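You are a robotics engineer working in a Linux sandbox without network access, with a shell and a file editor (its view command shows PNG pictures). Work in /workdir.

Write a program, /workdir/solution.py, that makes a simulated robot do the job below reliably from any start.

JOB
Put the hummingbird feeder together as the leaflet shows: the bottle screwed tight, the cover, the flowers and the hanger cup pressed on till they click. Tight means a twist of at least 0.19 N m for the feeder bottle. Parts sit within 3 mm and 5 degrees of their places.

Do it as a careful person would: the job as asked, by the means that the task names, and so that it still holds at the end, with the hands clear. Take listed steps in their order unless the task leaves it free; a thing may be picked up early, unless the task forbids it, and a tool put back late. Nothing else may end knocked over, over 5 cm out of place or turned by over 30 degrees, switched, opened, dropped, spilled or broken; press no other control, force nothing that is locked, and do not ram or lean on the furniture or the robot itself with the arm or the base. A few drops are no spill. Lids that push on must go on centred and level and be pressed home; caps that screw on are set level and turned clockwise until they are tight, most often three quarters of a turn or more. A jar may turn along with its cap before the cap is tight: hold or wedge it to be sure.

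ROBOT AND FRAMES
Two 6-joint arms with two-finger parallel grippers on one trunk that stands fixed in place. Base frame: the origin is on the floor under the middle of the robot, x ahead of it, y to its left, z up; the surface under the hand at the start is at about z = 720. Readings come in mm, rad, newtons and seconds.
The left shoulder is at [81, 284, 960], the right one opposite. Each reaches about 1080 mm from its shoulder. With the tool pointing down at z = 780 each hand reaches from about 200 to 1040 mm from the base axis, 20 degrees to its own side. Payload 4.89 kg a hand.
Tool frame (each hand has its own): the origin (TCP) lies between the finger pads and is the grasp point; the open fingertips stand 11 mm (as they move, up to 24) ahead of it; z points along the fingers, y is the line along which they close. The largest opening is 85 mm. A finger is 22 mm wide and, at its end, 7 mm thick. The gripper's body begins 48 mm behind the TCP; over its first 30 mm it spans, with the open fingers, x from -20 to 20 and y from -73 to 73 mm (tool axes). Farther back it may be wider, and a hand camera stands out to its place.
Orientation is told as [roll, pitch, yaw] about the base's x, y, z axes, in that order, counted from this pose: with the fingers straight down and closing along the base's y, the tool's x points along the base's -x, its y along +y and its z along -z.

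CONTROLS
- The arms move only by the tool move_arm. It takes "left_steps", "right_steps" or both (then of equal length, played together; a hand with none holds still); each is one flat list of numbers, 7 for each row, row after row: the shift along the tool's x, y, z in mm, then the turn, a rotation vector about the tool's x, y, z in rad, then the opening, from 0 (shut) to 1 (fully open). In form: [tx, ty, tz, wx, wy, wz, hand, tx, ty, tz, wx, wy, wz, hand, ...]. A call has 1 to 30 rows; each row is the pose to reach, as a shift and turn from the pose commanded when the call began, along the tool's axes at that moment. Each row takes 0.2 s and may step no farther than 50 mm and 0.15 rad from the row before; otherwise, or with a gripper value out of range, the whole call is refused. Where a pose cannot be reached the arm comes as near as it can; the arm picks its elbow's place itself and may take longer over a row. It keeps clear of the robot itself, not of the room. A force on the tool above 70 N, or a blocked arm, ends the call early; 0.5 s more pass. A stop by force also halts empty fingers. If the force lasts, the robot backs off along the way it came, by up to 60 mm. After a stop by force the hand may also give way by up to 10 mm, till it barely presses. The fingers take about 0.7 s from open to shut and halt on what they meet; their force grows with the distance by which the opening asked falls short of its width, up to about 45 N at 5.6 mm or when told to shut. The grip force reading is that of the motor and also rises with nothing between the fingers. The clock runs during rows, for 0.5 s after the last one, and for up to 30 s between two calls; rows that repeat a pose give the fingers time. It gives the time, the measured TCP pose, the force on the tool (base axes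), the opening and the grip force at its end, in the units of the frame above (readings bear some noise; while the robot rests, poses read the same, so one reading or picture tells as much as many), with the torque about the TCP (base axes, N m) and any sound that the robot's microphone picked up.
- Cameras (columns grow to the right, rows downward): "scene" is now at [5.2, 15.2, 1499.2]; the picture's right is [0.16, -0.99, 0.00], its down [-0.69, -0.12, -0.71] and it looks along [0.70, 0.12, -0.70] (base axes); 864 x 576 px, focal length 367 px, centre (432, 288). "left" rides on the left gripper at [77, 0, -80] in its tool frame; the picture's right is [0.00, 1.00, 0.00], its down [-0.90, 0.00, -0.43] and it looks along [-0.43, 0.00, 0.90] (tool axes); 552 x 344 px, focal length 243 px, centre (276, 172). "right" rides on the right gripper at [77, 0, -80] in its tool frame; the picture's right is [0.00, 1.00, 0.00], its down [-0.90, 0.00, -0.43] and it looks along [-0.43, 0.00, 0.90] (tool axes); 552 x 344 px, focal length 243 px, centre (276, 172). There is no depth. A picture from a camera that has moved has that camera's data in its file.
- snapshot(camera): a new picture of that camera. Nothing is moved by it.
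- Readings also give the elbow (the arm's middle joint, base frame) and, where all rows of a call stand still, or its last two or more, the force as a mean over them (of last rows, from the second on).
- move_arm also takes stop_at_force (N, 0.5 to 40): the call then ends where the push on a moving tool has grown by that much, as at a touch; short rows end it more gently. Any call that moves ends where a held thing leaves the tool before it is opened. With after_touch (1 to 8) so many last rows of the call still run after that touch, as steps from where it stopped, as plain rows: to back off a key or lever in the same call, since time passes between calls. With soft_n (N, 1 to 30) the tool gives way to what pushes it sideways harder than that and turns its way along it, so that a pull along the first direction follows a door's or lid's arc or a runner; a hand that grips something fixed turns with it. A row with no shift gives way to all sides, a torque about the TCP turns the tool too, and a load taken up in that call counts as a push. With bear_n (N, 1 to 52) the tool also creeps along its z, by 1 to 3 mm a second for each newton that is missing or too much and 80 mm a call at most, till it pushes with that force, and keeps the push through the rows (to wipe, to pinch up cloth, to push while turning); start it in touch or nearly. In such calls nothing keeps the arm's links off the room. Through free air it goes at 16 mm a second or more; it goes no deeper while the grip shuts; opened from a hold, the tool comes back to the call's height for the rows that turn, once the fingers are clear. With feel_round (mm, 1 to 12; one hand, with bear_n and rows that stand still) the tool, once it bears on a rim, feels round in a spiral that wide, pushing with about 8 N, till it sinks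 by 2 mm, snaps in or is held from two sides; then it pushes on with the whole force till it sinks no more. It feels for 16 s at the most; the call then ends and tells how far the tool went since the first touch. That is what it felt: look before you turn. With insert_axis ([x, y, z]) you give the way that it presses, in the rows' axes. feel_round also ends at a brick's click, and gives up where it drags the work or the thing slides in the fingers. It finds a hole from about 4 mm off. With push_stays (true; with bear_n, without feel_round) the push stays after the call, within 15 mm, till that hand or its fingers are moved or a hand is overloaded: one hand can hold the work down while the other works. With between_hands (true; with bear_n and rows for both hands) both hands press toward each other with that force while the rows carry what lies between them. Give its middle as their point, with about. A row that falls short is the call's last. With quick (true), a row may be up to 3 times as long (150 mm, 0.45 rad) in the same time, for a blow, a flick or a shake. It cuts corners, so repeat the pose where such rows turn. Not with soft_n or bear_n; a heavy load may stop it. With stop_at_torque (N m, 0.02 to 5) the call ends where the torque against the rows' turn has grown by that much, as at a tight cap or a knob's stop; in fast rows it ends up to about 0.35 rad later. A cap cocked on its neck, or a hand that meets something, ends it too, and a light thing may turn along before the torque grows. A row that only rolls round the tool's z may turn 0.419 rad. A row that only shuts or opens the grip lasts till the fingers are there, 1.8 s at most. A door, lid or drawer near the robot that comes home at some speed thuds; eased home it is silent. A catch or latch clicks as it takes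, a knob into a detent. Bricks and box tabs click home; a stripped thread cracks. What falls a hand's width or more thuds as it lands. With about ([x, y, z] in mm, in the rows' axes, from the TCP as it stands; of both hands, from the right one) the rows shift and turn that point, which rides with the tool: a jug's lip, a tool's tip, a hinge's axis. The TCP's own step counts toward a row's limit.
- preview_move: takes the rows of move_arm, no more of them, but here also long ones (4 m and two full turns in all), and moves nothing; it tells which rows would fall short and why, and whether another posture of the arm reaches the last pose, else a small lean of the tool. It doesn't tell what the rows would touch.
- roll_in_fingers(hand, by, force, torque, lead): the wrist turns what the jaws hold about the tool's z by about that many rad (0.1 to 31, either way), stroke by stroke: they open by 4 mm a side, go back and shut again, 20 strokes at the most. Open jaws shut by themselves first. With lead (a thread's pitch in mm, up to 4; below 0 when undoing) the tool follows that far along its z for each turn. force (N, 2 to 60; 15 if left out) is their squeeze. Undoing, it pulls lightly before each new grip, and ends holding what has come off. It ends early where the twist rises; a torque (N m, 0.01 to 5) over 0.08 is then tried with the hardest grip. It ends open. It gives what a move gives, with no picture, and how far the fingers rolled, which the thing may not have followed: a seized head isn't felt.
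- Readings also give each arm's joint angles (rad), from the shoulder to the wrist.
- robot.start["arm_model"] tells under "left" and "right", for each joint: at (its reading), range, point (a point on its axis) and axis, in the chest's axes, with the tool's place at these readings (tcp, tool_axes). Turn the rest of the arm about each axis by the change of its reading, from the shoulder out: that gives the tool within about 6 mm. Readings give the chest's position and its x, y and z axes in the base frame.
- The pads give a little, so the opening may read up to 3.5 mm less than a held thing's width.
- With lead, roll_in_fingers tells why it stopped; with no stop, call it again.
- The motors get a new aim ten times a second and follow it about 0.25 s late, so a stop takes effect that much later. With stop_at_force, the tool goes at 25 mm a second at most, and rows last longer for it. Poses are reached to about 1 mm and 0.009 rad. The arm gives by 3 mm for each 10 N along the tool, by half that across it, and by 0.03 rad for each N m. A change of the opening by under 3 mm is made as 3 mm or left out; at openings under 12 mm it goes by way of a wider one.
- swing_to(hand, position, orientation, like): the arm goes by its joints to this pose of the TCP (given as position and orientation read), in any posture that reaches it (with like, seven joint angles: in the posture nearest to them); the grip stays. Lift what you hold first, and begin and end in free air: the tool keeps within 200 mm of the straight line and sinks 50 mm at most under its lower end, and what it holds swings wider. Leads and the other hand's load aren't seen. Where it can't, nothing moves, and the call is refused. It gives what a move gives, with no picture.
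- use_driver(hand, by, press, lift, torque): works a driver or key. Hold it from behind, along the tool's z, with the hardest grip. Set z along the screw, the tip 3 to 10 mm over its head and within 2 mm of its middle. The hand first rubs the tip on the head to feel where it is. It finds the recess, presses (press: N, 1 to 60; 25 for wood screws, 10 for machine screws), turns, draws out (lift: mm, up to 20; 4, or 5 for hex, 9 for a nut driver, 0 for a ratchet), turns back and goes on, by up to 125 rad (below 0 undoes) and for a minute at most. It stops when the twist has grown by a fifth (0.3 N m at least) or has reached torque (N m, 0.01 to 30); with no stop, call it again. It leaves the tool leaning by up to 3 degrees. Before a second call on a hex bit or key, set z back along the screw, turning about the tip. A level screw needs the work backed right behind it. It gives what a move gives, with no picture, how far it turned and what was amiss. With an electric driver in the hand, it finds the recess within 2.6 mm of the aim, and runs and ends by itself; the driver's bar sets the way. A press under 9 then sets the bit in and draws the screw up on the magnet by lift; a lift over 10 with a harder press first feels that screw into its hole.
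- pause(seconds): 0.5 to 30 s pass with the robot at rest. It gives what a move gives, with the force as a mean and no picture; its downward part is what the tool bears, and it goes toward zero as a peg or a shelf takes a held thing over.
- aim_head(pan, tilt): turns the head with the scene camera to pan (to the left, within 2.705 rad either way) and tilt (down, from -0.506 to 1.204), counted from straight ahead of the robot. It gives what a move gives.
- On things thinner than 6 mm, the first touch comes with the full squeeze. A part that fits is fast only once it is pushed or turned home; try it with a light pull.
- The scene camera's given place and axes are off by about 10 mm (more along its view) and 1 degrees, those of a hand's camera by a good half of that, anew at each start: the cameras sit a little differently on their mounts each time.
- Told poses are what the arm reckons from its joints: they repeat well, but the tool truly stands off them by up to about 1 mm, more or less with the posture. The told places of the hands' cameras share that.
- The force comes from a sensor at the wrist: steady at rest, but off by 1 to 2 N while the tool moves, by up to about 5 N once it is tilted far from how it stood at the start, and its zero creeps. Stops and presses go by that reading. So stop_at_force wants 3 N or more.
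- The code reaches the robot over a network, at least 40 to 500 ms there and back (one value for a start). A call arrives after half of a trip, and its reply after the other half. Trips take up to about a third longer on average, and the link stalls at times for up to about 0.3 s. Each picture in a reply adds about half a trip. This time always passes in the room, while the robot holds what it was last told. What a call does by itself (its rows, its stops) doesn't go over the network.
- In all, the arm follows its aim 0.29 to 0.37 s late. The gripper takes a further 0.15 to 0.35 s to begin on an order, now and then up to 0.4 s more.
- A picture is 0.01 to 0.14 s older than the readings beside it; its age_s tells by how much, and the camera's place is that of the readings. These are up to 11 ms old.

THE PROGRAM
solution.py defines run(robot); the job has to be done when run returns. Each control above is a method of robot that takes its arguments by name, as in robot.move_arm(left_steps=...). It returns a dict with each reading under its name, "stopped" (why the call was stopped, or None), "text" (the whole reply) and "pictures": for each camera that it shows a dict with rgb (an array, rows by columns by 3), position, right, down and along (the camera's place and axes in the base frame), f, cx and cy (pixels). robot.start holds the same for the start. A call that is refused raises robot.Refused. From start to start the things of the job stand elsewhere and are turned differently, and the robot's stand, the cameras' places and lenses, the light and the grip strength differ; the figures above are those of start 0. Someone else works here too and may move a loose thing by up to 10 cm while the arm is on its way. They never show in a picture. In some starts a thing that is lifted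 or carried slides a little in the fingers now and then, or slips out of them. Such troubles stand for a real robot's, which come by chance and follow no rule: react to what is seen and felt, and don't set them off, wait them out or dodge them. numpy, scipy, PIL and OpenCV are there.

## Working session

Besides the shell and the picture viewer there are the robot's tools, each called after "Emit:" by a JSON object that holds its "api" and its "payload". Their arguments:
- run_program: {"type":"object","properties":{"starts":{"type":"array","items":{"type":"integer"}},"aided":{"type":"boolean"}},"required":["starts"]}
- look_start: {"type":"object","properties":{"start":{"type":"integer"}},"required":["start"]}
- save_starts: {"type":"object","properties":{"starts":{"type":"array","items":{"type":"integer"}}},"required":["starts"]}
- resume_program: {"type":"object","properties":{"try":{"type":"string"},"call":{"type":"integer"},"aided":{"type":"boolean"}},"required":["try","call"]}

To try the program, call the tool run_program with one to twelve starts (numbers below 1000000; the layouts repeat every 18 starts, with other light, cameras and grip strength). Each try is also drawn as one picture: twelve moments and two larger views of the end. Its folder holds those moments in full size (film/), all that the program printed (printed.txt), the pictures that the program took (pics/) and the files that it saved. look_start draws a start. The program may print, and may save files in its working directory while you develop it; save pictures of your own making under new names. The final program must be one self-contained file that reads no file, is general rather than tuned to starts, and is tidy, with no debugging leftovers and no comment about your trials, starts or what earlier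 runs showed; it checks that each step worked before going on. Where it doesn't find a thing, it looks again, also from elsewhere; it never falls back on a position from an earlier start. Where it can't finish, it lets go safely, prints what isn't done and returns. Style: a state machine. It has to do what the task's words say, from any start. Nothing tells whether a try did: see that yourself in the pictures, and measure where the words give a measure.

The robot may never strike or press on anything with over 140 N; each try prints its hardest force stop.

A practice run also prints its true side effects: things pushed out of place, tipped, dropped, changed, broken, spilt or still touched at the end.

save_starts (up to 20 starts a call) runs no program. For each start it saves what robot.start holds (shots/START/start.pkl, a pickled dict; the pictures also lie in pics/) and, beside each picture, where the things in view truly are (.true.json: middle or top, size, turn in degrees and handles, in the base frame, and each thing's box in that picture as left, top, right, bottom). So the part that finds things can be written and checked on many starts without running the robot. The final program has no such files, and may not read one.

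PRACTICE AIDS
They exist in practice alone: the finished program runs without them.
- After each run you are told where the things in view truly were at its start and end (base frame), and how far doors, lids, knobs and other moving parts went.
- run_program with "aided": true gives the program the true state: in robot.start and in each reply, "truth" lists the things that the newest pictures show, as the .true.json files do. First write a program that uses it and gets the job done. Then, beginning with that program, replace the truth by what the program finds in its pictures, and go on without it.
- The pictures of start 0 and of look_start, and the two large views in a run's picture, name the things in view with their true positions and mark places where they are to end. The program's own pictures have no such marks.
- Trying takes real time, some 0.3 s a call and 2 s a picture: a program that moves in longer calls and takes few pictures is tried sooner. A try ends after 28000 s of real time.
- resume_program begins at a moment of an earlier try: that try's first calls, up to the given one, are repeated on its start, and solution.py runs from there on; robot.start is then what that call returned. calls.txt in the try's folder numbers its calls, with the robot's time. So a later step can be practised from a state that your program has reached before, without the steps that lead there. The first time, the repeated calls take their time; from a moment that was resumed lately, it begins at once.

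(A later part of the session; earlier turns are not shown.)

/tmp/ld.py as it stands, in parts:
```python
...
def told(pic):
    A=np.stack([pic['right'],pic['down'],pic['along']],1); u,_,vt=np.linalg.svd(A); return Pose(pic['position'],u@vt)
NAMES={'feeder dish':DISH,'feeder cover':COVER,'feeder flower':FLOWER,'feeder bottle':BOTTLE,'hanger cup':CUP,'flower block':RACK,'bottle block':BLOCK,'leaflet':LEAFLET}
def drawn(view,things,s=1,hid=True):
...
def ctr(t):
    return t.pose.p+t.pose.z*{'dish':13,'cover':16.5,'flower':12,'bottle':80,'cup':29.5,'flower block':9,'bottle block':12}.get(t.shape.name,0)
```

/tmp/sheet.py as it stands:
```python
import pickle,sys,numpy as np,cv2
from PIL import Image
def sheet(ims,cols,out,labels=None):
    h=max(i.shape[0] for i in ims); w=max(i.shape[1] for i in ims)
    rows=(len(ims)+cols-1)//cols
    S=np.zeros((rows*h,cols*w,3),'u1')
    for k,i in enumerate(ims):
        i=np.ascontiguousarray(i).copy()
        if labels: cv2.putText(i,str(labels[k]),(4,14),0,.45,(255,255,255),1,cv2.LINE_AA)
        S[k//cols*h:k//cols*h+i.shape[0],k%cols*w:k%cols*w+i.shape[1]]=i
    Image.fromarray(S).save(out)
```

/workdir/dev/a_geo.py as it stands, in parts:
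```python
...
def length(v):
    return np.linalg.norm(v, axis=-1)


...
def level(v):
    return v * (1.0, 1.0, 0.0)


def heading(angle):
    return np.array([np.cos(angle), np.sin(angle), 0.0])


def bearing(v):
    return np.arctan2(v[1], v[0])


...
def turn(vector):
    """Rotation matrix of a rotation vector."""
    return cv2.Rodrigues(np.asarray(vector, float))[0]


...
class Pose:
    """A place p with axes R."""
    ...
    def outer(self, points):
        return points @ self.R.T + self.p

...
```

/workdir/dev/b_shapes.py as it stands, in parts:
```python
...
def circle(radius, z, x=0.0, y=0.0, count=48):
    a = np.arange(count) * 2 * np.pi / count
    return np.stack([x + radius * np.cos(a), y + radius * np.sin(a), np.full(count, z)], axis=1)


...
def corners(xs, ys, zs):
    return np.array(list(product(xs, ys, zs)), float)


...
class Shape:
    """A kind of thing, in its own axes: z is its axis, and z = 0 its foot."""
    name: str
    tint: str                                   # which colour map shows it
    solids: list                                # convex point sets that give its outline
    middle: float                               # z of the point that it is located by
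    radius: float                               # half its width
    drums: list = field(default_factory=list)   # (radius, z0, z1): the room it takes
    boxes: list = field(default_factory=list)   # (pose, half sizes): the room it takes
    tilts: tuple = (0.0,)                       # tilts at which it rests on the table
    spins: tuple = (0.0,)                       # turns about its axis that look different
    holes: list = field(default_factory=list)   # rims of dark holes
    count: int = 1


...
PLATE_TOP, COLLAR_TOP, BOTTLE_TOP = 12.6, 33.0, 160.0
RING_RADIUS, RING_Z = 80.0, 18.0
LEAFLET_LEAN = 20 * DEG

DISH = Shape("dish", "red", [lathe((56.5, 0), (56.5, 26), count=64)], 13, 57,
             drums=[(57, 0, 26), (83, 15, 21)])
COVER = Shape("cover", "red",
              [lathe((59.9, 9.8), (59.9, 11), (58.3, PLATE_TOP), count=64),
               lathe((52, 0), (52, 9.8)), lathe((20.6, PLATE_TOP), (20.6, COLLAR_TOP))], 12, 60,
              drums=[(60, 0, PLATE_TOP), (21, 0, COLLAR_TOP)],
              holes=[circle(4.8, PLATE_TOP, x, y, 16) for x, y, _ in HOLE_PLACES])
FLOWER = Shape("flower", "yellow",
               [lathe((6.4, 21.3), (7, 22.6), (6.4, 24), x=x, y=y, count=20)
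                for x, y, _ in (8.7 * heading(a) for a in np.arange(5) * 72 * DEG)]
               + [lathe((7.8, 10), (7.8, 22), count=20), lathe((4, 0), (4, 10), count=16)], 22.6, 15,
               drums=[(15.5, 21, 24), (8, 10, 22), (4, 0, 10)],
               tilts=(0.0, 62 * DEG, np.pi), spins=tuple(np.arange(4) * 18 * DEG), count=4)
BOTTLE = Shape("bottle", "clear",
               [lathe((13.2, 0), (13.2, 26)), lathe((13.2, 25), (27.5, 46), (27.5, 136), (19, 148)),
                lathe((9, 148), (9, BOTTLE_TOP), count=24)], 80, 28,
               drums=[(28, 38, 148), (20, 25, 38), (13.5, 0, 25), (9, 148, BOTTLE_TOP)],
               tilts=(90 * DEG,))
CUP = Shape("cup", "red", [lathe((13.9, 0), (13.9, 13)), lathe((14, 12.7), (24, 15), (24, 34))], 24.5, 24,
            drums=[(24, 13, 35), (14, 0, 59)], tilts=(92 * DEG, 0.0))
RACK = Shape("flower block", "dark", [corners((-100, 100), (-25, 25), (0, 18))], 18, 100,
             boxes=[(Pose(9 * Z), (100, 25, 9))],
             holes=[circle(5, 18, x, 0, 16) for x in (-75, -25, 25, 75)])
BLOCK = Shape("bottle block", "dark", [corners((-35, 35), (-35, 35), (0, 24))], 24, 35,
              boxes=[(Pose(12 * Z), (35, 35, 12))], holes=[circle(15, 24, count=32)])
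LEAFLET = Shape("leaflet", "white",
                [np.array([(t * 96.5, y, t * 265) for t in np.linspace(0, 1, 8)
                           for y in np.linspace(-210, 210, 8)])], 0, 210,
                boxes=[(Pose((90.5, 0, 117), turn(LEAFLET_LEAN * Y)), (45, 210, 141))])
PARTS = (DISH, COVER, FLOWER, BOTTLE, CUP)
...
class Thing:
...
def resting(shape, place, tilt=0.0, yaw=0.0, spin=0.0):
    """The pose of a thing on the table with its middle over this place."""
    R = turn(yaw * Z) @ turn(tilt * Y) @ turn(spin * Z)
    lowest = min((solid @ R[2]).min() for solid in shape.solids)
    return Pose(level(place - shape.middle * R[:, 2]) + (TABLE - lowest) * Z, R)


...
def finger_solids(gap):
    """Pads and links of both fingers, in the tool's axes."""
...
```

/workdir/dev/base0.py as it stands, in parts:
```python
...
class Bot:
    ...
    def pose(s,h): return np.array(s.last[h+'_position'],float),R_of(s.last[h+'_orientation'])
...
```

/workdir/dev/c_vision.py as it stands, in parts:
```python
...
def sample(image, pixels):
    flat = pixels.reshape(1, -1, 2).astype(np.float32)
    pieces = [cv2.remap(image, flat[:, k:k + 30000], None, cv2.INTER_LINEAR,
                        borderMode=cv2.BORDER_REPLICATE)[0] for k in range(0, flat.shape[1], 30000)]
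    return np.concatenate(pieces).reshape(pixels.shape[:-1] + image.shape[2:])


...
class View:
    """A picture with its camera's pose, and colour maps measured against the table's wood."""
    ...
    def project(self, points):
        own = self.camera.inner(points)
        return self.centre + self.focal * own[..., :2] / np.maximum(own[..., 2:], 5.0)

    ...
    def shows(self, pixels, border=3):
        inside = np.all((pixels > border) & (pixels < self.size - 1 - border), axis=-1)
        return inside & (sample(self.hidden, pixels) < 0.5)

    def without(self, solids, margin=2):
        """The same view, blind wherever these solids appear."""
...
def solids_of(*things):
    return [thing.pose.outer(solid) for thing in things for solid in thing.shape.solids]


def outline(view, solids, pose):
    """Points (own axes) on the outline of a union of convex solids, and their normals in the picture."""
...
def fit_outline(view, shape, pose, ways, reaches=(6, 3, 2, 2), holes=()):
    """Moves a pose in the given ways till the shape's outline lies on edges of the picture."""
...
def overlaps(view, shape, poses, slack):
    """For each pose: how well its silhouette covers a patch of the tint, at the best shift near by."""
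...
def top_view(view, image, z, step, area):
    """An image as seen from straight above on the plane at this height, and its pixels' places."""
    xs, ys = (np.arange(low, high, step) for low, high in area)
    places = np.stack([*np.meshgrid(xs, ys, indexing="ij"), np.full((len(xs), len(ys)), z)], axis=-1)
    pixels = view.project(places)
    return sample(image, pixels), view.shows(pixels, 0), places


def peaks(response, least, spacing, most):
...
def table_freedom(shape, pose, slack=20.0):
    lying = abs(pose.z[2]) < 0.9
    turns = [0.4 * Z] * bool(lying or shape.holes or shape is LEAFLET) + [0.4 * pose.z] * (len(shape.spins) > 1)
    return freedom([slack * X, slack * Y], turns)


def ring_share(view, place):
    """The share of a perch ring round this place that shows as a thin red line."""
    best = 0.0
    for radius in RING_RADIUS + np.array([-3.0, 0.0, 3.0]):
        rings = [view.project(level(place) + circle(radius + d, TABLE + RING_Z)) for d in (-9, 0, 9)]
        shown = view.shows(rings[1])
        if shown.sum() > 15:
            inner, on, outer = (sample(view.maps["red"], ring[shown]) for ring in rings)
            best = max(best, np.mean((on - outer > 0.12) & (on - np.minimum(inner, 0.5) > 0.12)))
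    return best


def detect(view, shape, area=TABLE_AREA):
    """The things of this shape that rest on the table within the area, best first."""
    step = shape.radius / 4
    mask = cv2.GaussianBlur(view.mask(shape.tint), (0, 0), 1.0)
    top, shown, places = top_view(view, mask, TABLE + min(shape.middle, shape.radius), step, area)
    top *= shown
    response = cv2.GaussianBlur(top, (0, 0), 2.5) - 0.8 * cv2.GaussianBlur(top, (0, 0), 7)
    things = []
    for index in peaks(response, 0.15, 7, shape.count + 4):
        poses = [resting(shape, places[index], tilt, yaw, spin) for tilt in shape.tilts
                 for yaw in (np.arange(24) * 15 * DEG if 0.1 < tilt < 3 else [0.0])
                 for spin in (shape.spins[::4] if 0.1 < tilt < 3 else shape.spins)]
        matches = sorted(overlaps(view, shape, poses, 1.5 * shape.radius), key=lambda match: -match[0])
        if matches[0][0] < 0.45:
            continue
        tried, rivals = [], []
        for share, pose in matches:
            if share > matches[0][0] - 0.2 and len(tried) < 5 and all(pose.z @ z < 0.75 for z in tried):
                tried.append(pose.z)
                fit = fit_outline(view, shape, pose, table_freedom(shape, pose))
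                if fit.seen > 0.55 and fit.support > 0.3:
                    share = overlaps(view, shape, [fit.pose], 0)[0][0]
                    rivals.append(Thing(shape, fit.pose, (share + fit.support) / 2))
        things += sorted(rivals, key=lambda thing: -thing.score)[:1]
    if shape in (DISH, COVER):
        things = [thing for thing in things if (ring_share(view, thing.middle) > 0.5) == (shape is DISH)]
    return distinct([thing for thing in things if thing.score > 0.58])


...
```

```bash
cd /workdir; python3 - <<'E'
import re
p='dev/b_shapes.py'; s=open(p).read()
a=s.index('LEAFLET = Shape'); b=s.index('PARTS = ')
s=s[:a]+'''LEAFLET = Shape("leaflet", "white", [corners([0], np.linspace(-210, 210, 8), np.linspace(0, 282, 8))], 141, 120,
                boxes=[(Pose((90, 0, 111)), (90, 210, 171))], tilts=(20 * DEG,),
                yaws=tuple(np.arange(-45, 46, 7.5) * DEG))
'''+s[b:]
s=s.replace("LEAFLET_LEAN = 20 * DEG\n","")
s=s.replace("    spins: tuple","    yaws: tuple = tuple(np.arange(24) * 15 * DEG)   # where its axis may point when it lies\n    spins: tuple")
open(p,'w').write(s)
p='dev/c_vision.py'; s=open(p).read()
s=s.replace("(np.arange(24) * 15 * DEG if 0.1 < tilt < 3 else [0.0])","(shape.yaws if 0.1 < tilt < 3 else [0.0])")
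s=s.replace("""    lying = abs(pose.z[2]) < 0.9
    turns = [0.4 * Z] * bool(lying or shape.holes or shape is LEAFLET)""","""    lying = abs(pose.z[2]) < 0.98
    turns = [0.4 * Z] * bool(lying or shape.holes)""")
a=s.index('def ring_share'); b=s.index('def detect')
s=s[:a]+'''def ring_share(view, place):
    """The share of a perch ring round this place that shows as a thin red line."""
    rings = [view.project(level(place) + circle(RING_RADIUS + d, TABLE + RING_Z)) for d in (-4, -2, 0, 2, 4, 12)]
    shown = view.shows(rings[2])
    if shown.sum() < 12:
        return 0.0
    *on, outer = (sample(view.maps["red"], ring[shown]) for ring in rings)
    return np.mean(np.diff([outer, np.max(on[1:], axis=0)], axis=0) > 0.15)


'''+s[b:]
open(p,'w').write(s)
E
cat > /tmp/t1.py <<'E'
exec(open('/tmp/ld.py').read())
ims=[]
for s in (19,22,25,28,31,32,44,48):
    L=pickle.load(open(f'/workdir/runs/016_start{s}/log.pkl','rb'))
    e=L[0]; v=View(e['pic'],told(e['pic'])); t0=time.time()
    lf=detect(v,LEAFLET,((800,1300),(-450,750)))
    print([(round(t.score,2),t.pose.p.round(),round(bearing(t.pose.z)/DEG)) for t in lf])
    v=v.without(solids_of(*lf[:1]),1)
    th=[t for sh in PARTS for t in detect(v,sh)]
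    out=[]
    for t in th:
        d=min((length(ctr(t)[:2]-T['centre'][:2]) for T in e['truth'] if NAMES.get(T['name']) is t.shape),default=-1)
        out.append(f'{t.shape.name[:3]} {t.score:.2f} {d:.0f}'+(f' r{ring_share(v,t.middle):.2f}' if t.shape in(DISH,COVER) else ''))
    print(s,f'{time.time()-t0:.1f}s',' | '.join(out))
    ims.append(drawn(v,th+lf)[90:430,180:760])
sheet(ims,3,'/tmp/a.png')
E
python3 /tmp/t1.py
```

```text
[]
19 1.1s dis 0.85 17 r1.00 | cov 0.89 22 r0.12 | flo 0.76 19 | flo 0.76 26 | flo 0.74 18 | flo 0.72 34 | bot 0.82 22 | cup 0.89 23 | cup 0.65 211
[]
22 1.1s dis 0.79 31 r1.00 | cov 0.85 40 r0.17 | flo 0.84 23 | flo 0.82 25 | flo 0.75 40 | flo 0.68 44 | bot 0.78 39 | bot 0.63 1062 | bot 0.58 323 | cup 0.84 27
[]
25 1.2s dis 0.64 20 r1.00 | cov 0.91 19 r0.00 | flo 0.82 11 | flo 0.82 14 | flo 0.75 20 | flo 0.68 10 | bot 0.82 18 | bot 0.58 211 | cup 0.75 10
[]
28 1.2s dis 0.88 7 r1.00 | cov 0.83 19 r0.02 | flo 0.85 4 | flo 0.82 6 | flo 0.82 10 | flo 0.71 11 | bot 0.75 11 | cup 0.89 10
[(np.float64(0.62), array([1123.,  328.,  720.]), 1)]
31 1.1s dis 0.82 19 r1.00 | cov 0.91 18 r0.00 | flo 0.88 21 | flo 0.84 20 | flo 0.74 27 | flo 0.64 24 | bot 0.81 29 | bot 0.60 1079 | cup 0.81 26
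[(np.float64(0.62), array([1076.,  494.,  720.]), 4)]
32 1.2s dis 0.80 16 r1.00 | cov 0.89 35 r0.00 | cov 0.88 358 r0.48 | flo 0.81 8 | flo 0.78 25 | flo 0.71 2 | flo 0.66 13 | bot 0.72 23 | cup 0.80 29 | cup 0.60 198 | cup 0.58 134
[]
44 1.2s dis 0.82 5 r1.00 | cov 0.91 11 r0.10 | flo 0.80 14 | flo 0.79 11 | flo 0.79 13 | flo 0.76 27 | bot 0.81 9 | bot 0.61 516 | cup 0.87 10 | cup 0.61 108 | cup 0.59 180
[(np.float64(0.64), array([1054.,  364.,  720.]), -1)]
48 1.2s dis 0.72 34 r0.96 | cov 0.87 43 r0.00 | flo 0.77 29 | flo 0.72 30 | flo 0.68 25 | flo 0.64 38 | bot 0.69 46 | cup 0.75 30 | cup 0.62 152 | cup 0.60 214
```

View /tmp/a.png

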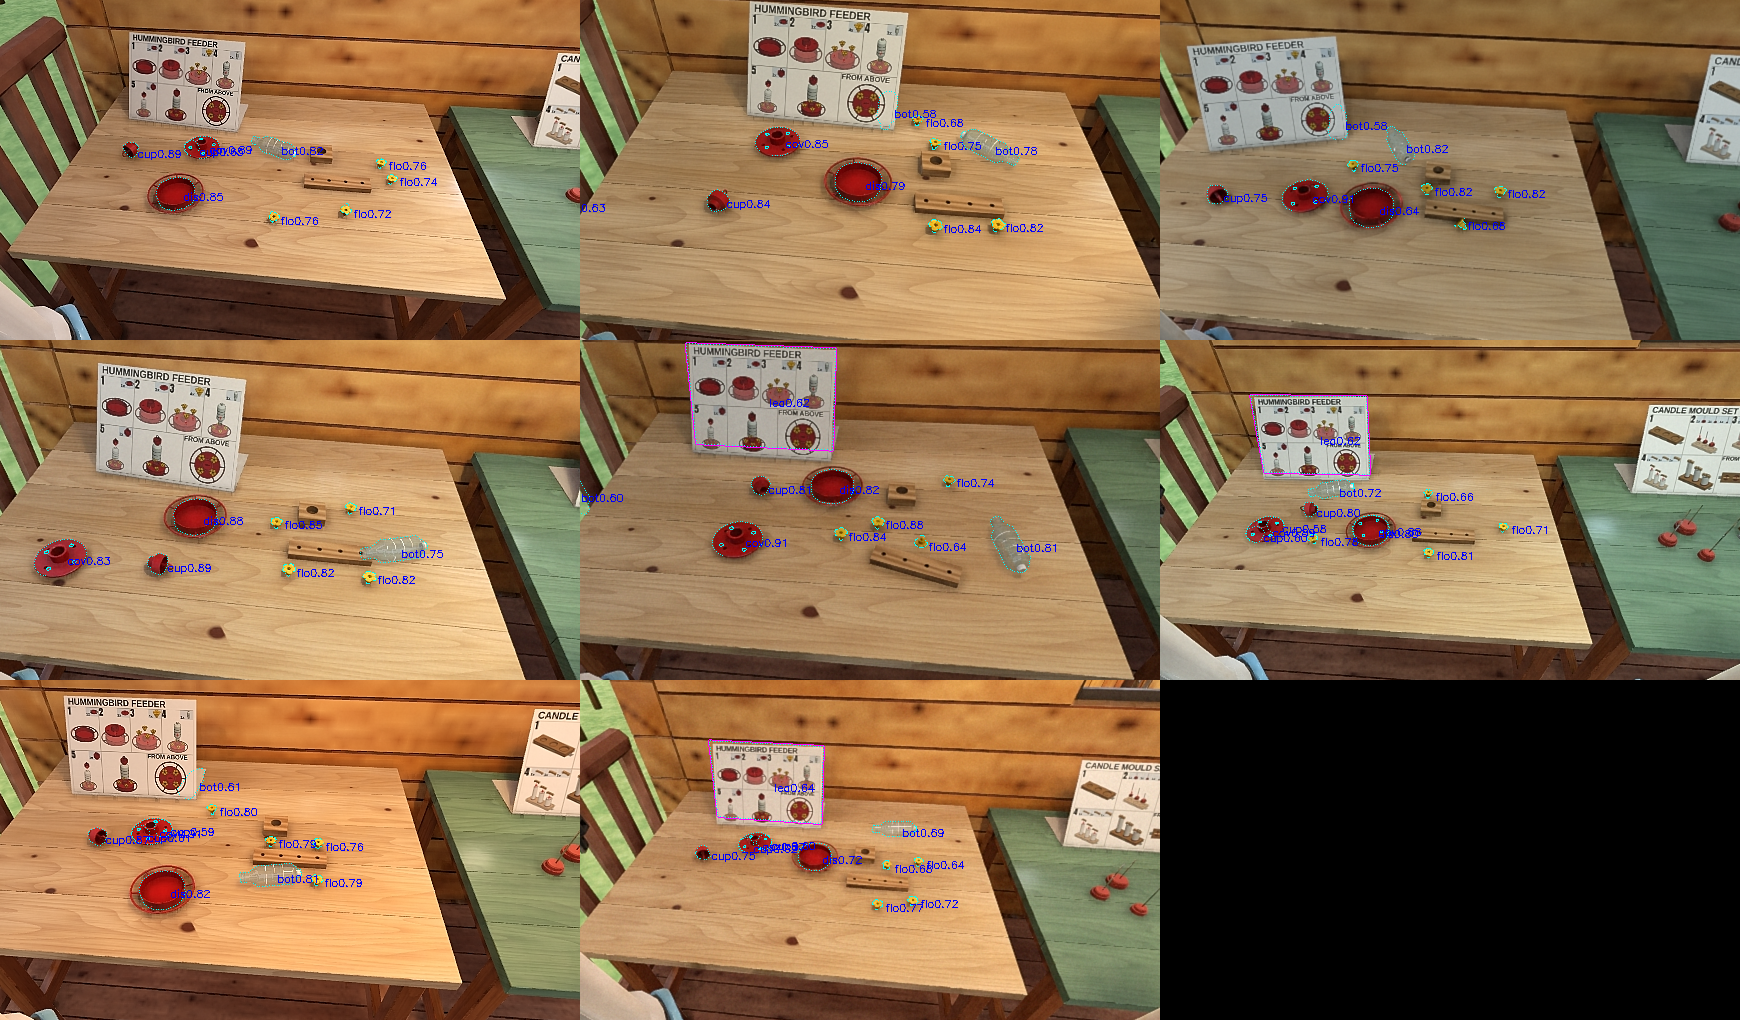

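```bash
cd /workdir; cat > /tmp/t2.py <<'E'
exec(open('/tmp/ld.py').read())
C={19:[(129,31),(245,42),(237,130),(128,119)],22:[(170,1),(328,12),(314,129),(168,116)],25:[(27,45),(175,36),(188,137),(48,151)],28:[(98,23),(246,39),(233,152),(96,131)],31:[(109,4),(257,13),(253,120),(112,114)],32:[(95,57),(206,58),(210,141),(103,140)],44:[(64,16),(196,20),(197,120),(72,116)],48:[(133,63),(244,66),(241,148),(137,144)]}
for s,c in C.items():
    L=pickle.load(open(f'/workdir/runs/016_start{s}/log.pkl','rb'))
    e=L[0]; v=View(e['pic'],told(e['pic'])); c=np.array(c)+[180,90]
    def f(x):
        P=Pose([x[0],x[1],720],turn(x[2]*Z)@turn(x[3]*Y))
        return (v.project(P.outer(np.array([[0,x[5]/2,x[4]],[0,-x[5]/2,x[4]],[0,-x[5]/2,0],[0,x[5]/2,0]])))-c).ravel()
    r=least_squares(f,[1050,350,0,.3,280,420]); print(s,r.x.round(2),r.fun.std().round(2),(r.x[4]*np.cos(r.x[3])).round())
    # table edges
E
python3 /tmp/t2.py
```

```text
19 [ 1.11535e+03  3.87520e+02 -9.00000e-02  5.50000e-01  3.09910e+02
  4.32600e+02] 0.57 264.0
22 [ 1.0567e+03  1.5018e+02 -5.0000e-02  5.0000e-01  3.1427e+02  4.3411e+02] 0.26 276.0
25 [9.4348e+02 5.1266e+02 2.6000e-01 5.8000e-01 3.0034e+02 4.1849e+02] 0.36 251.0
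28 [ 9.6355e+02  3.6794e+02 -1.4000e-01  5.4000e-01  3.0750e+02  4.3247e+02] 0.18 264.0
31 [1.06908e+03 3.22180e+02 1.00000e-02 5.40000e-01 2.99030e+02 4.21230e+02] 0.96 256.0
32 [1.02627e+03 4.80980e+02 9.00000e-02 5.50000e-01 2.98830e+02 4.09000e+02] 0.51 255.0
44 [1.09214e+03 5.13790e+02 4.00000e-02 5.40000e-01 3.11390e+02 4.25470e+02] 0.26 267.0
48 [1.01215e+03 3.53200e+02 3.00000e-02 5.60000e-01 2.97020e+02 4.10530e+02] 0.21 252.0
```

```bash
cd /workdir; python3 - <<'E'
p='dev/b_shapes.py'; s=open(p).read()
a=s.index('LEAFLET = Shape'); b=s.index('PARTS = ')
s=s[:a]+'''LEAFLET = Shape("leaflet", "white", [corners([0], np.linspace(-210, 210, 8), np.linspace(0, 306, 8))], 153, 120,
                boxes=[(Pose((90, 0, 123)), (90, 210, 183))], tilts=(30 * DEG,),
                yaws=tuple(np.arange(-45, 46, 7.5) * DEG))
'''+s[b:]
a=s.index('FLOWER = Shape')
s=s[:a]+'''BASE = Shape("dish with cover", "red", DISH.solids + [solid + COVER_SEAT * Z for solid in COVER.solids[::2]],
             COVER_SEAT + 12, 60,
             drums=DISH.drums + [(r, z0 + COVER_SEAT, z1 + COVER_SEAT) for r, z0, z1 in COVER.drums],
             holes=[rim + COVER_SEAT * Z for rim in COVER.holes])
'''+s[a:]
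s=s.replace("RING_RADIUS, RING_Z","COVER_SEAT, FLOWER_SEAT, BOTTLE_START, BOTTLE_SEAT, CUP_SEAT = 19.3, 22.0, 43.0, 31.0, 181.0\nRING_RADIUS, RING_Z")
open(p,'w').write(s)
p='dev/c_vision.py'; s=open(p).read()
a=s.index('def detect(')
s=s[:a]+'''def with_hole_yaw(view, shape, pose):
    """The cover's pose turned so that its holes fall on dark spots, or on flowers."""
    yaws = np.arange(-45, 45) * DEG
    places = np.array([[turn(yaw * Z) @ rim.mean(axis=0) for rim in shape.holes] for yaw in yaws])
    spread = circle(2.5, 0, count=6)
    pixels = view.project(pose.outer(places[:, :, None] + spread))
    dark = sample(view.maps["dark"], pixels)
    dark = np.clip(dark - np.median(dark, axis=(0, 2), keepdims=True), 0, 0.8) * view.shows(pixels)
    petals = sample(view.mask("yellow"), view.project(pose.outer(places[:, :, None] + 4 * spread + 14 * Z)))
    best = np.argmax((dark + 0.5 * petals).sum(axis=(1, 2)))
    return Pose(pose.p, pose.R @ turn(yaws[best] * Z))


def spoke_yaw(view, pose):
    """The dish's pose turned so that a spoke lies along its x."""
    yaws = np.arange(-30, 30) * DEG
    points = np.array([[r * heading(yaw + k * 60 * DEG) + RING_Z * Z for k in range(6) for r in (65, 69, 73)]
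                       for yaw in yaws])
    pixels = view.project(pose.outer(points))
    red = sample(view.maps["red"], pixels) * view.shows(pixels)
    profile = np.convolve(np.tile(red.sum(axis=1), 3), np.hanning(9), "same")[len(yaws):2 * len(yaws)]
    return Pose(pose.p, pose.R @ turn(yaws[np.argmax(profile)] * Z))


def detect_part(view, shape, area):
    step = shape.radius / 4
    mask = cv2.GaussianBlur(view.mask(shape.tint), (0, 0), 1.0)
    top, shown, places = top_view(view, mask, TABLE + min(shape.middle, shape.radius), step, area)
    top *= shown
    response = cv2.GaussianBlur(top, (0, 0), 2.5) - 0.8 * cv2.GaussianBlur(top, (0, 0), 7)
    things = []
    for index in peaks(response, 0.15, 7, shape.count + 4):
        poses = [resting(shape, places[index], tilt, yaw, spin) for tilt in shape.tilts
                 for yaw in (shape.yaws if 0.1 < tilt < 3 else [0.0])
                 for spin in (shape.spins[:1] if 0.1 < tilt < 3 else shape.spins)]
        matches = sorted(overlaps(view, shape, poses, 1.5 * shape.radius), key=lambda match: -match[0])
        if matches[0][0] < 0.45:
            continue
        tried, rivals = [], []
        for share, pose in matches:
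            if share > matches[0][0] - 0.2 and len(tried) < 5 and all(pose.z @ z < 0.85 for z in tried):
                tried.append(pose.z)
                rivals.append(settle(view, shape, pose))
        things.append(max(rivals, key=lambda thing: thing.score))
    if shape in (DISH, BASE):
        things = [thing for thing in things if ring_share(view, thing.middle) > 0.6]
    return [thing for thing in things if thing.score > 0.6]


def settle(view, shape, pose):
    """A resting thing fitted from a rough pose, and scored."""
    fit = fit_outline(view, shape, pose, table_freedom(shape, pose))
    if len(shape.spins) > 1:
        poses = [Pose(fit.pose.p, fit.pose.R @ turn(spin * Z)) for spin in shape.spins]
        pose = max(overlaps(view, shape, poses, 3), key=lambda match: match[0])[1]
        fit = fit_outline(view, shape, pose, table_freedom(shape, pose), (3, 2))
    if fit.seen < 0.55 or fit.support < 0.3:
        return Thing(shape, fit.pose)
    pose = spoke_yaw(view, fit.pose) if shape is DISH else fit.pose
    if shape.holes:
        pose = with_hole_yaw(view, shape, pose)
        pose = fit_outline(view, shape, pose, table_freedom(shape, pose), (2, 2), shape.holes).pose
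    return Thing(shape, pose, (overlaps(view, shape, [pose], 0)[0][0] + fit.support) / 2)


def edge_contrast(view, shape, pose):
    """How clearly the edges of a block's top show, from 0 to 1."""
    half, steps = shape.boxes[0][1], np.linspace(-0.9, 0.9, 12)[:, None]
    pairs = [[side * (half[k] + d) * np.eye(3)[k] + steps * half[1 - k] * np.eye(3)[1 - k] + shape.middle * Z
              for k in (0, 1) for side in (-1, 1)] for d in (-2.5, 2.5)]
    inner, outer = sample(view.maps["dark"], view.project(pose.outer(np.array(pairs))))
    return np.mean(np.minimum(np.abs(inner - outer) / 0.2, 1))


def detect_block(view, shape, area):
    """The wooden blocks hardly differ from the table: they are found by their dark holes."""
    step = np.ptp(shape.holes[0][:, 1]) / 6
    top, shown, places = top_view(view, view.maps["dark"], TABLE + shape.middle, step, area)
    plain = top_view(view, np.maximum(view.mask("red"), view.hidden), TABLE + shape.middle, step, area)[0]
    plain = cv2.GaussianBlur(np.maximum(plain, ~shown), (0, 0), 5) < 0.25
    response = (cv2.GaussianBlur(top, (0, 0), 1.5) - cv2.GaussianBlur(top, (0, 0), 4)) * plain
    spots = [places[index] for index in peaks(response, 0.08, 9, 40 if shape is RACK else 10)]
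    if shape is RACK:
        poses = [resting(shape, (a + b) / 2, yaw=bearing(b - a)) for a, b in combinations(spots, 2)
                 if abs(length(b - a) - 150) < 9
                 and all(length(np.array(spots) - (a + k * (b - a) / 3)).min() < 6 for k in (1, 2))]
    else:
        poses = [resting(shape, spot) for spot in spots]
    things = []
    for pose in poses:
        fit = fit_outline(view, shape, pose, table_freedom(shape, pose), (4, 2), shape.holes)
        if fit.seen > 0.7 and fit.support > 0.5:
            yaws = [0.0] if shape is RACK else np.arange(0, 90, 3) * DEG
            pose = max((Pose(fit.pose.p, fit.pose.R @ turn(yaw * Z)) for yaw in yaws),
                       key=lambda pose: edge_contrast(view, shape, pose))
            things.append(Thing(shape, pose, (fit.support + edge_contrast(view, shape, pose)) / 2))
    return [thing for thing in things if thing.score > 0.55]


def detect(view, shapes, area=TABLE_AREA):
    """The things of these shapes that rest on the table. Each one found hides what is in its outline."""
    found = []
    for shape in shapes:
        finder = detect_block if shape.tint == "dark" else detect_part
        things = [thing for thing in finder(view, shape, area)
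                  if all(low - 40 < c < high + 40 for c, (low, high) in zip(thing.middle, area))]
        things = distinct(things)[:shape.count]
        if things and shape is not FLOWER:
            view = view.without(solids_of(*things), 1)
        found += things
    return found


def distinct(things):
    kept = []
    for thing in sorted(things, key=lambda thing: -thing.score):
        if all(length(level(thing.middle - other.middle)) > 1.5 * thing.shape.radius for other in kept):
            kept.append(thing)
    return kept


'''
open(p,'w').write(s)
E
cat > /tmp/t1.py <<'E'
exec(open('/tmp/ld.py').read())
ims=[]
ALL=(LEAFLET,DISH,COVER,CUP,BOTTLE,FLOWER,RACK,BLOCK)
for s in (19,22,25,28,31,32,44,48):
    L=pickle.load(open(f'/workdir/runs/016_start{s}/log.pkl','rb'))
    TT=[T for e in L for T in e['truth']]
    wood={}
    for i,e in enumerate(L):
        if e['tag'] not in('scene','survey'): continue
        v=View(e['pic'],told(e['pic']),wood.get(e['cam'])); wood[e['cam']]=v.wood; t0=time.time()
        if e['cam']!='scene':
            tool=Pose(*e['pose'][e['cam']]); v=v.without([tool.outer(x) for x in finger_solids(85)],14)
        th=detect(v,ALL)
        out=[]
        for t in th:
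            d=min((length(ctr(t)[:2]-T['centre'][:2]) for T in TT if NAMES.get(T['name']) is t.shape),default=-1)
            n=t.shape.name; n={'flower block':'RK','bottle block':'BB'}.get(n,n[:2])
            out.append(f'{n}{t.score*100:.0f}'+(f'!{d:.0f}' if d>(50 if i==0 else 28) and n!='le' else ''))
        if s in(25,32,44) or i==0 or '!' in ''.join(out): print(s,i,f'{time.time()-t0:.1f}s',' '.join(out))
        if (s,i) in((25,2),(25,3),(32,2),(32,3),(32,11),(44,3)): ims.append(drawn(v,th))
sheet(ims,3,'/tmp/a.png')
E
python3 /tmp/t1.py
```

```text
19 0 1.2s le63 di85 co89 cu89 bo82 fl79 fl76 fl75 fl70 RK68 BB74
19 2 0.7s co89 cu65 bo66 BB58!552
19 11 1.0s co87 bo62!213 fl92 fl89 RK83 BB78
22 0 1.1s le62 di79 co85 cu84 bo78 fl84 fl84 fl80 fl68!55 RK77 BB70
22 2 0.7s co92 cu65!492 bo67!1041
22 4 1.2s di71 cu74 bo63!286 fl83 fl75 fl69 RK82 BB57!223
25 0 1.2s le67 di64 co91 cu75 bo82 fl82 fl82 fl69 fl63 RK75 BB69
25 1 1.0s di71 co62 cu83 bo62!249 fl86 BB69
25 2 1.0s cu66!440 bo72 fl86 BB60!478
25 3 1.6s bo72 fl88 fl87 fl85 fl75 RK69 BB77
25 4 0.8s di62 bo73 fl84!31 fl80
25 10 0.8s di64 fl84 fl67
25 11 0.9s bo73 fl91 fl79 RK67 BB93
25 12 0.9s co65 bo78 fl93 fl90 fl73 BB92
25 13 0.8s di61 bo80 fl89 fl89 fl80 fl74 RK86 BB85
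28 0 1.0s le73 di88 co83 cu89 bo75 fl83 fl82 fl81 fl72 BB74
28 1 0.9s cu81 fl89 BB58!473
28 3 1.0s co61!337 fl89 fl88 BB70
28 4 1.4s di76 cu87 bo60!891 fl86 fl85 fl84
31 0 1.1s le78 di82 co91 cu81 bo81 fl88 fl84 fl72 fl68 RK74 BB76
31 1 0.9s co88 cu64!226 fl87 fl86
31 2 0.7s di75 cu87 bo64!584
31 4 0.7s di81 co74 bo71!604 fl90 RK84 BB76
31 9 0.8s co64!302 fl91 fl89 fl84 fl77 BB92
31 10 1.1s di62 co83 cu72!30 fl91 fl90 fl86 BB89
32 0 1.2s le61 di80 co89 cu80 bo83 fl80 fl75 fl72 fl71 RK67 BB72
32 1 1.0s di83 co83 cu87 bo74 fl92 fl86 BB82
32 2 1.2s co72 cu88 bo88 fl81
32 3 1.1s di72 cu89 bo84 fl89 fl88 fl83 RK87 BB81
32 4 0.8s di80 cu88 fl90 fl89 fl83 BB83
32 10 0.8s cu67!251 fl84 fl82 fl65 fl60 BB82
32 11 0.8s fl90 fl81 RK70 BB85
32 12 0.9s di60 cu74 bo60!215 fl81 fl68 RK83 BB94
32 13 0.6s di65 bo71 fl93 fl88 RK76
44 0 1.0s le66 di82 co91 cu87 bo81 fl79 fl79 fl79 fl76 RK73 BB64
44 1 0.8s di77 co94 cu81 bo78 fl84
44 2 1.1s co94 cu82 fl85 BB76
44 3 1.1s co93 cu80 bo88 fl90 fl88 fl87 fl84 RK87 BB79
44 4 0.8s di69 cu79 bo80 fl85 fl77 BB81
44 9 0.6s di74 fl90 fl82 fl81 BB77
44 10 0.9s bo74 fl93 fl91 fl90 fl73 RK81 BB78
44 11 0.7s di69 co85 cu78 bo75 fl91 fl90 fl72 RK84 BB81
44 12 0.8s co86 bo78 fl91 fl84 fl80 fl70 RK73
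48 0 0.9s le62 di72 co86 cu75 bo69 fl77 fl72 fl71 fl66 RK63 BB69
48 4 0.9s di73 cu79 bo68!315 fl80 fl80 BB79
```

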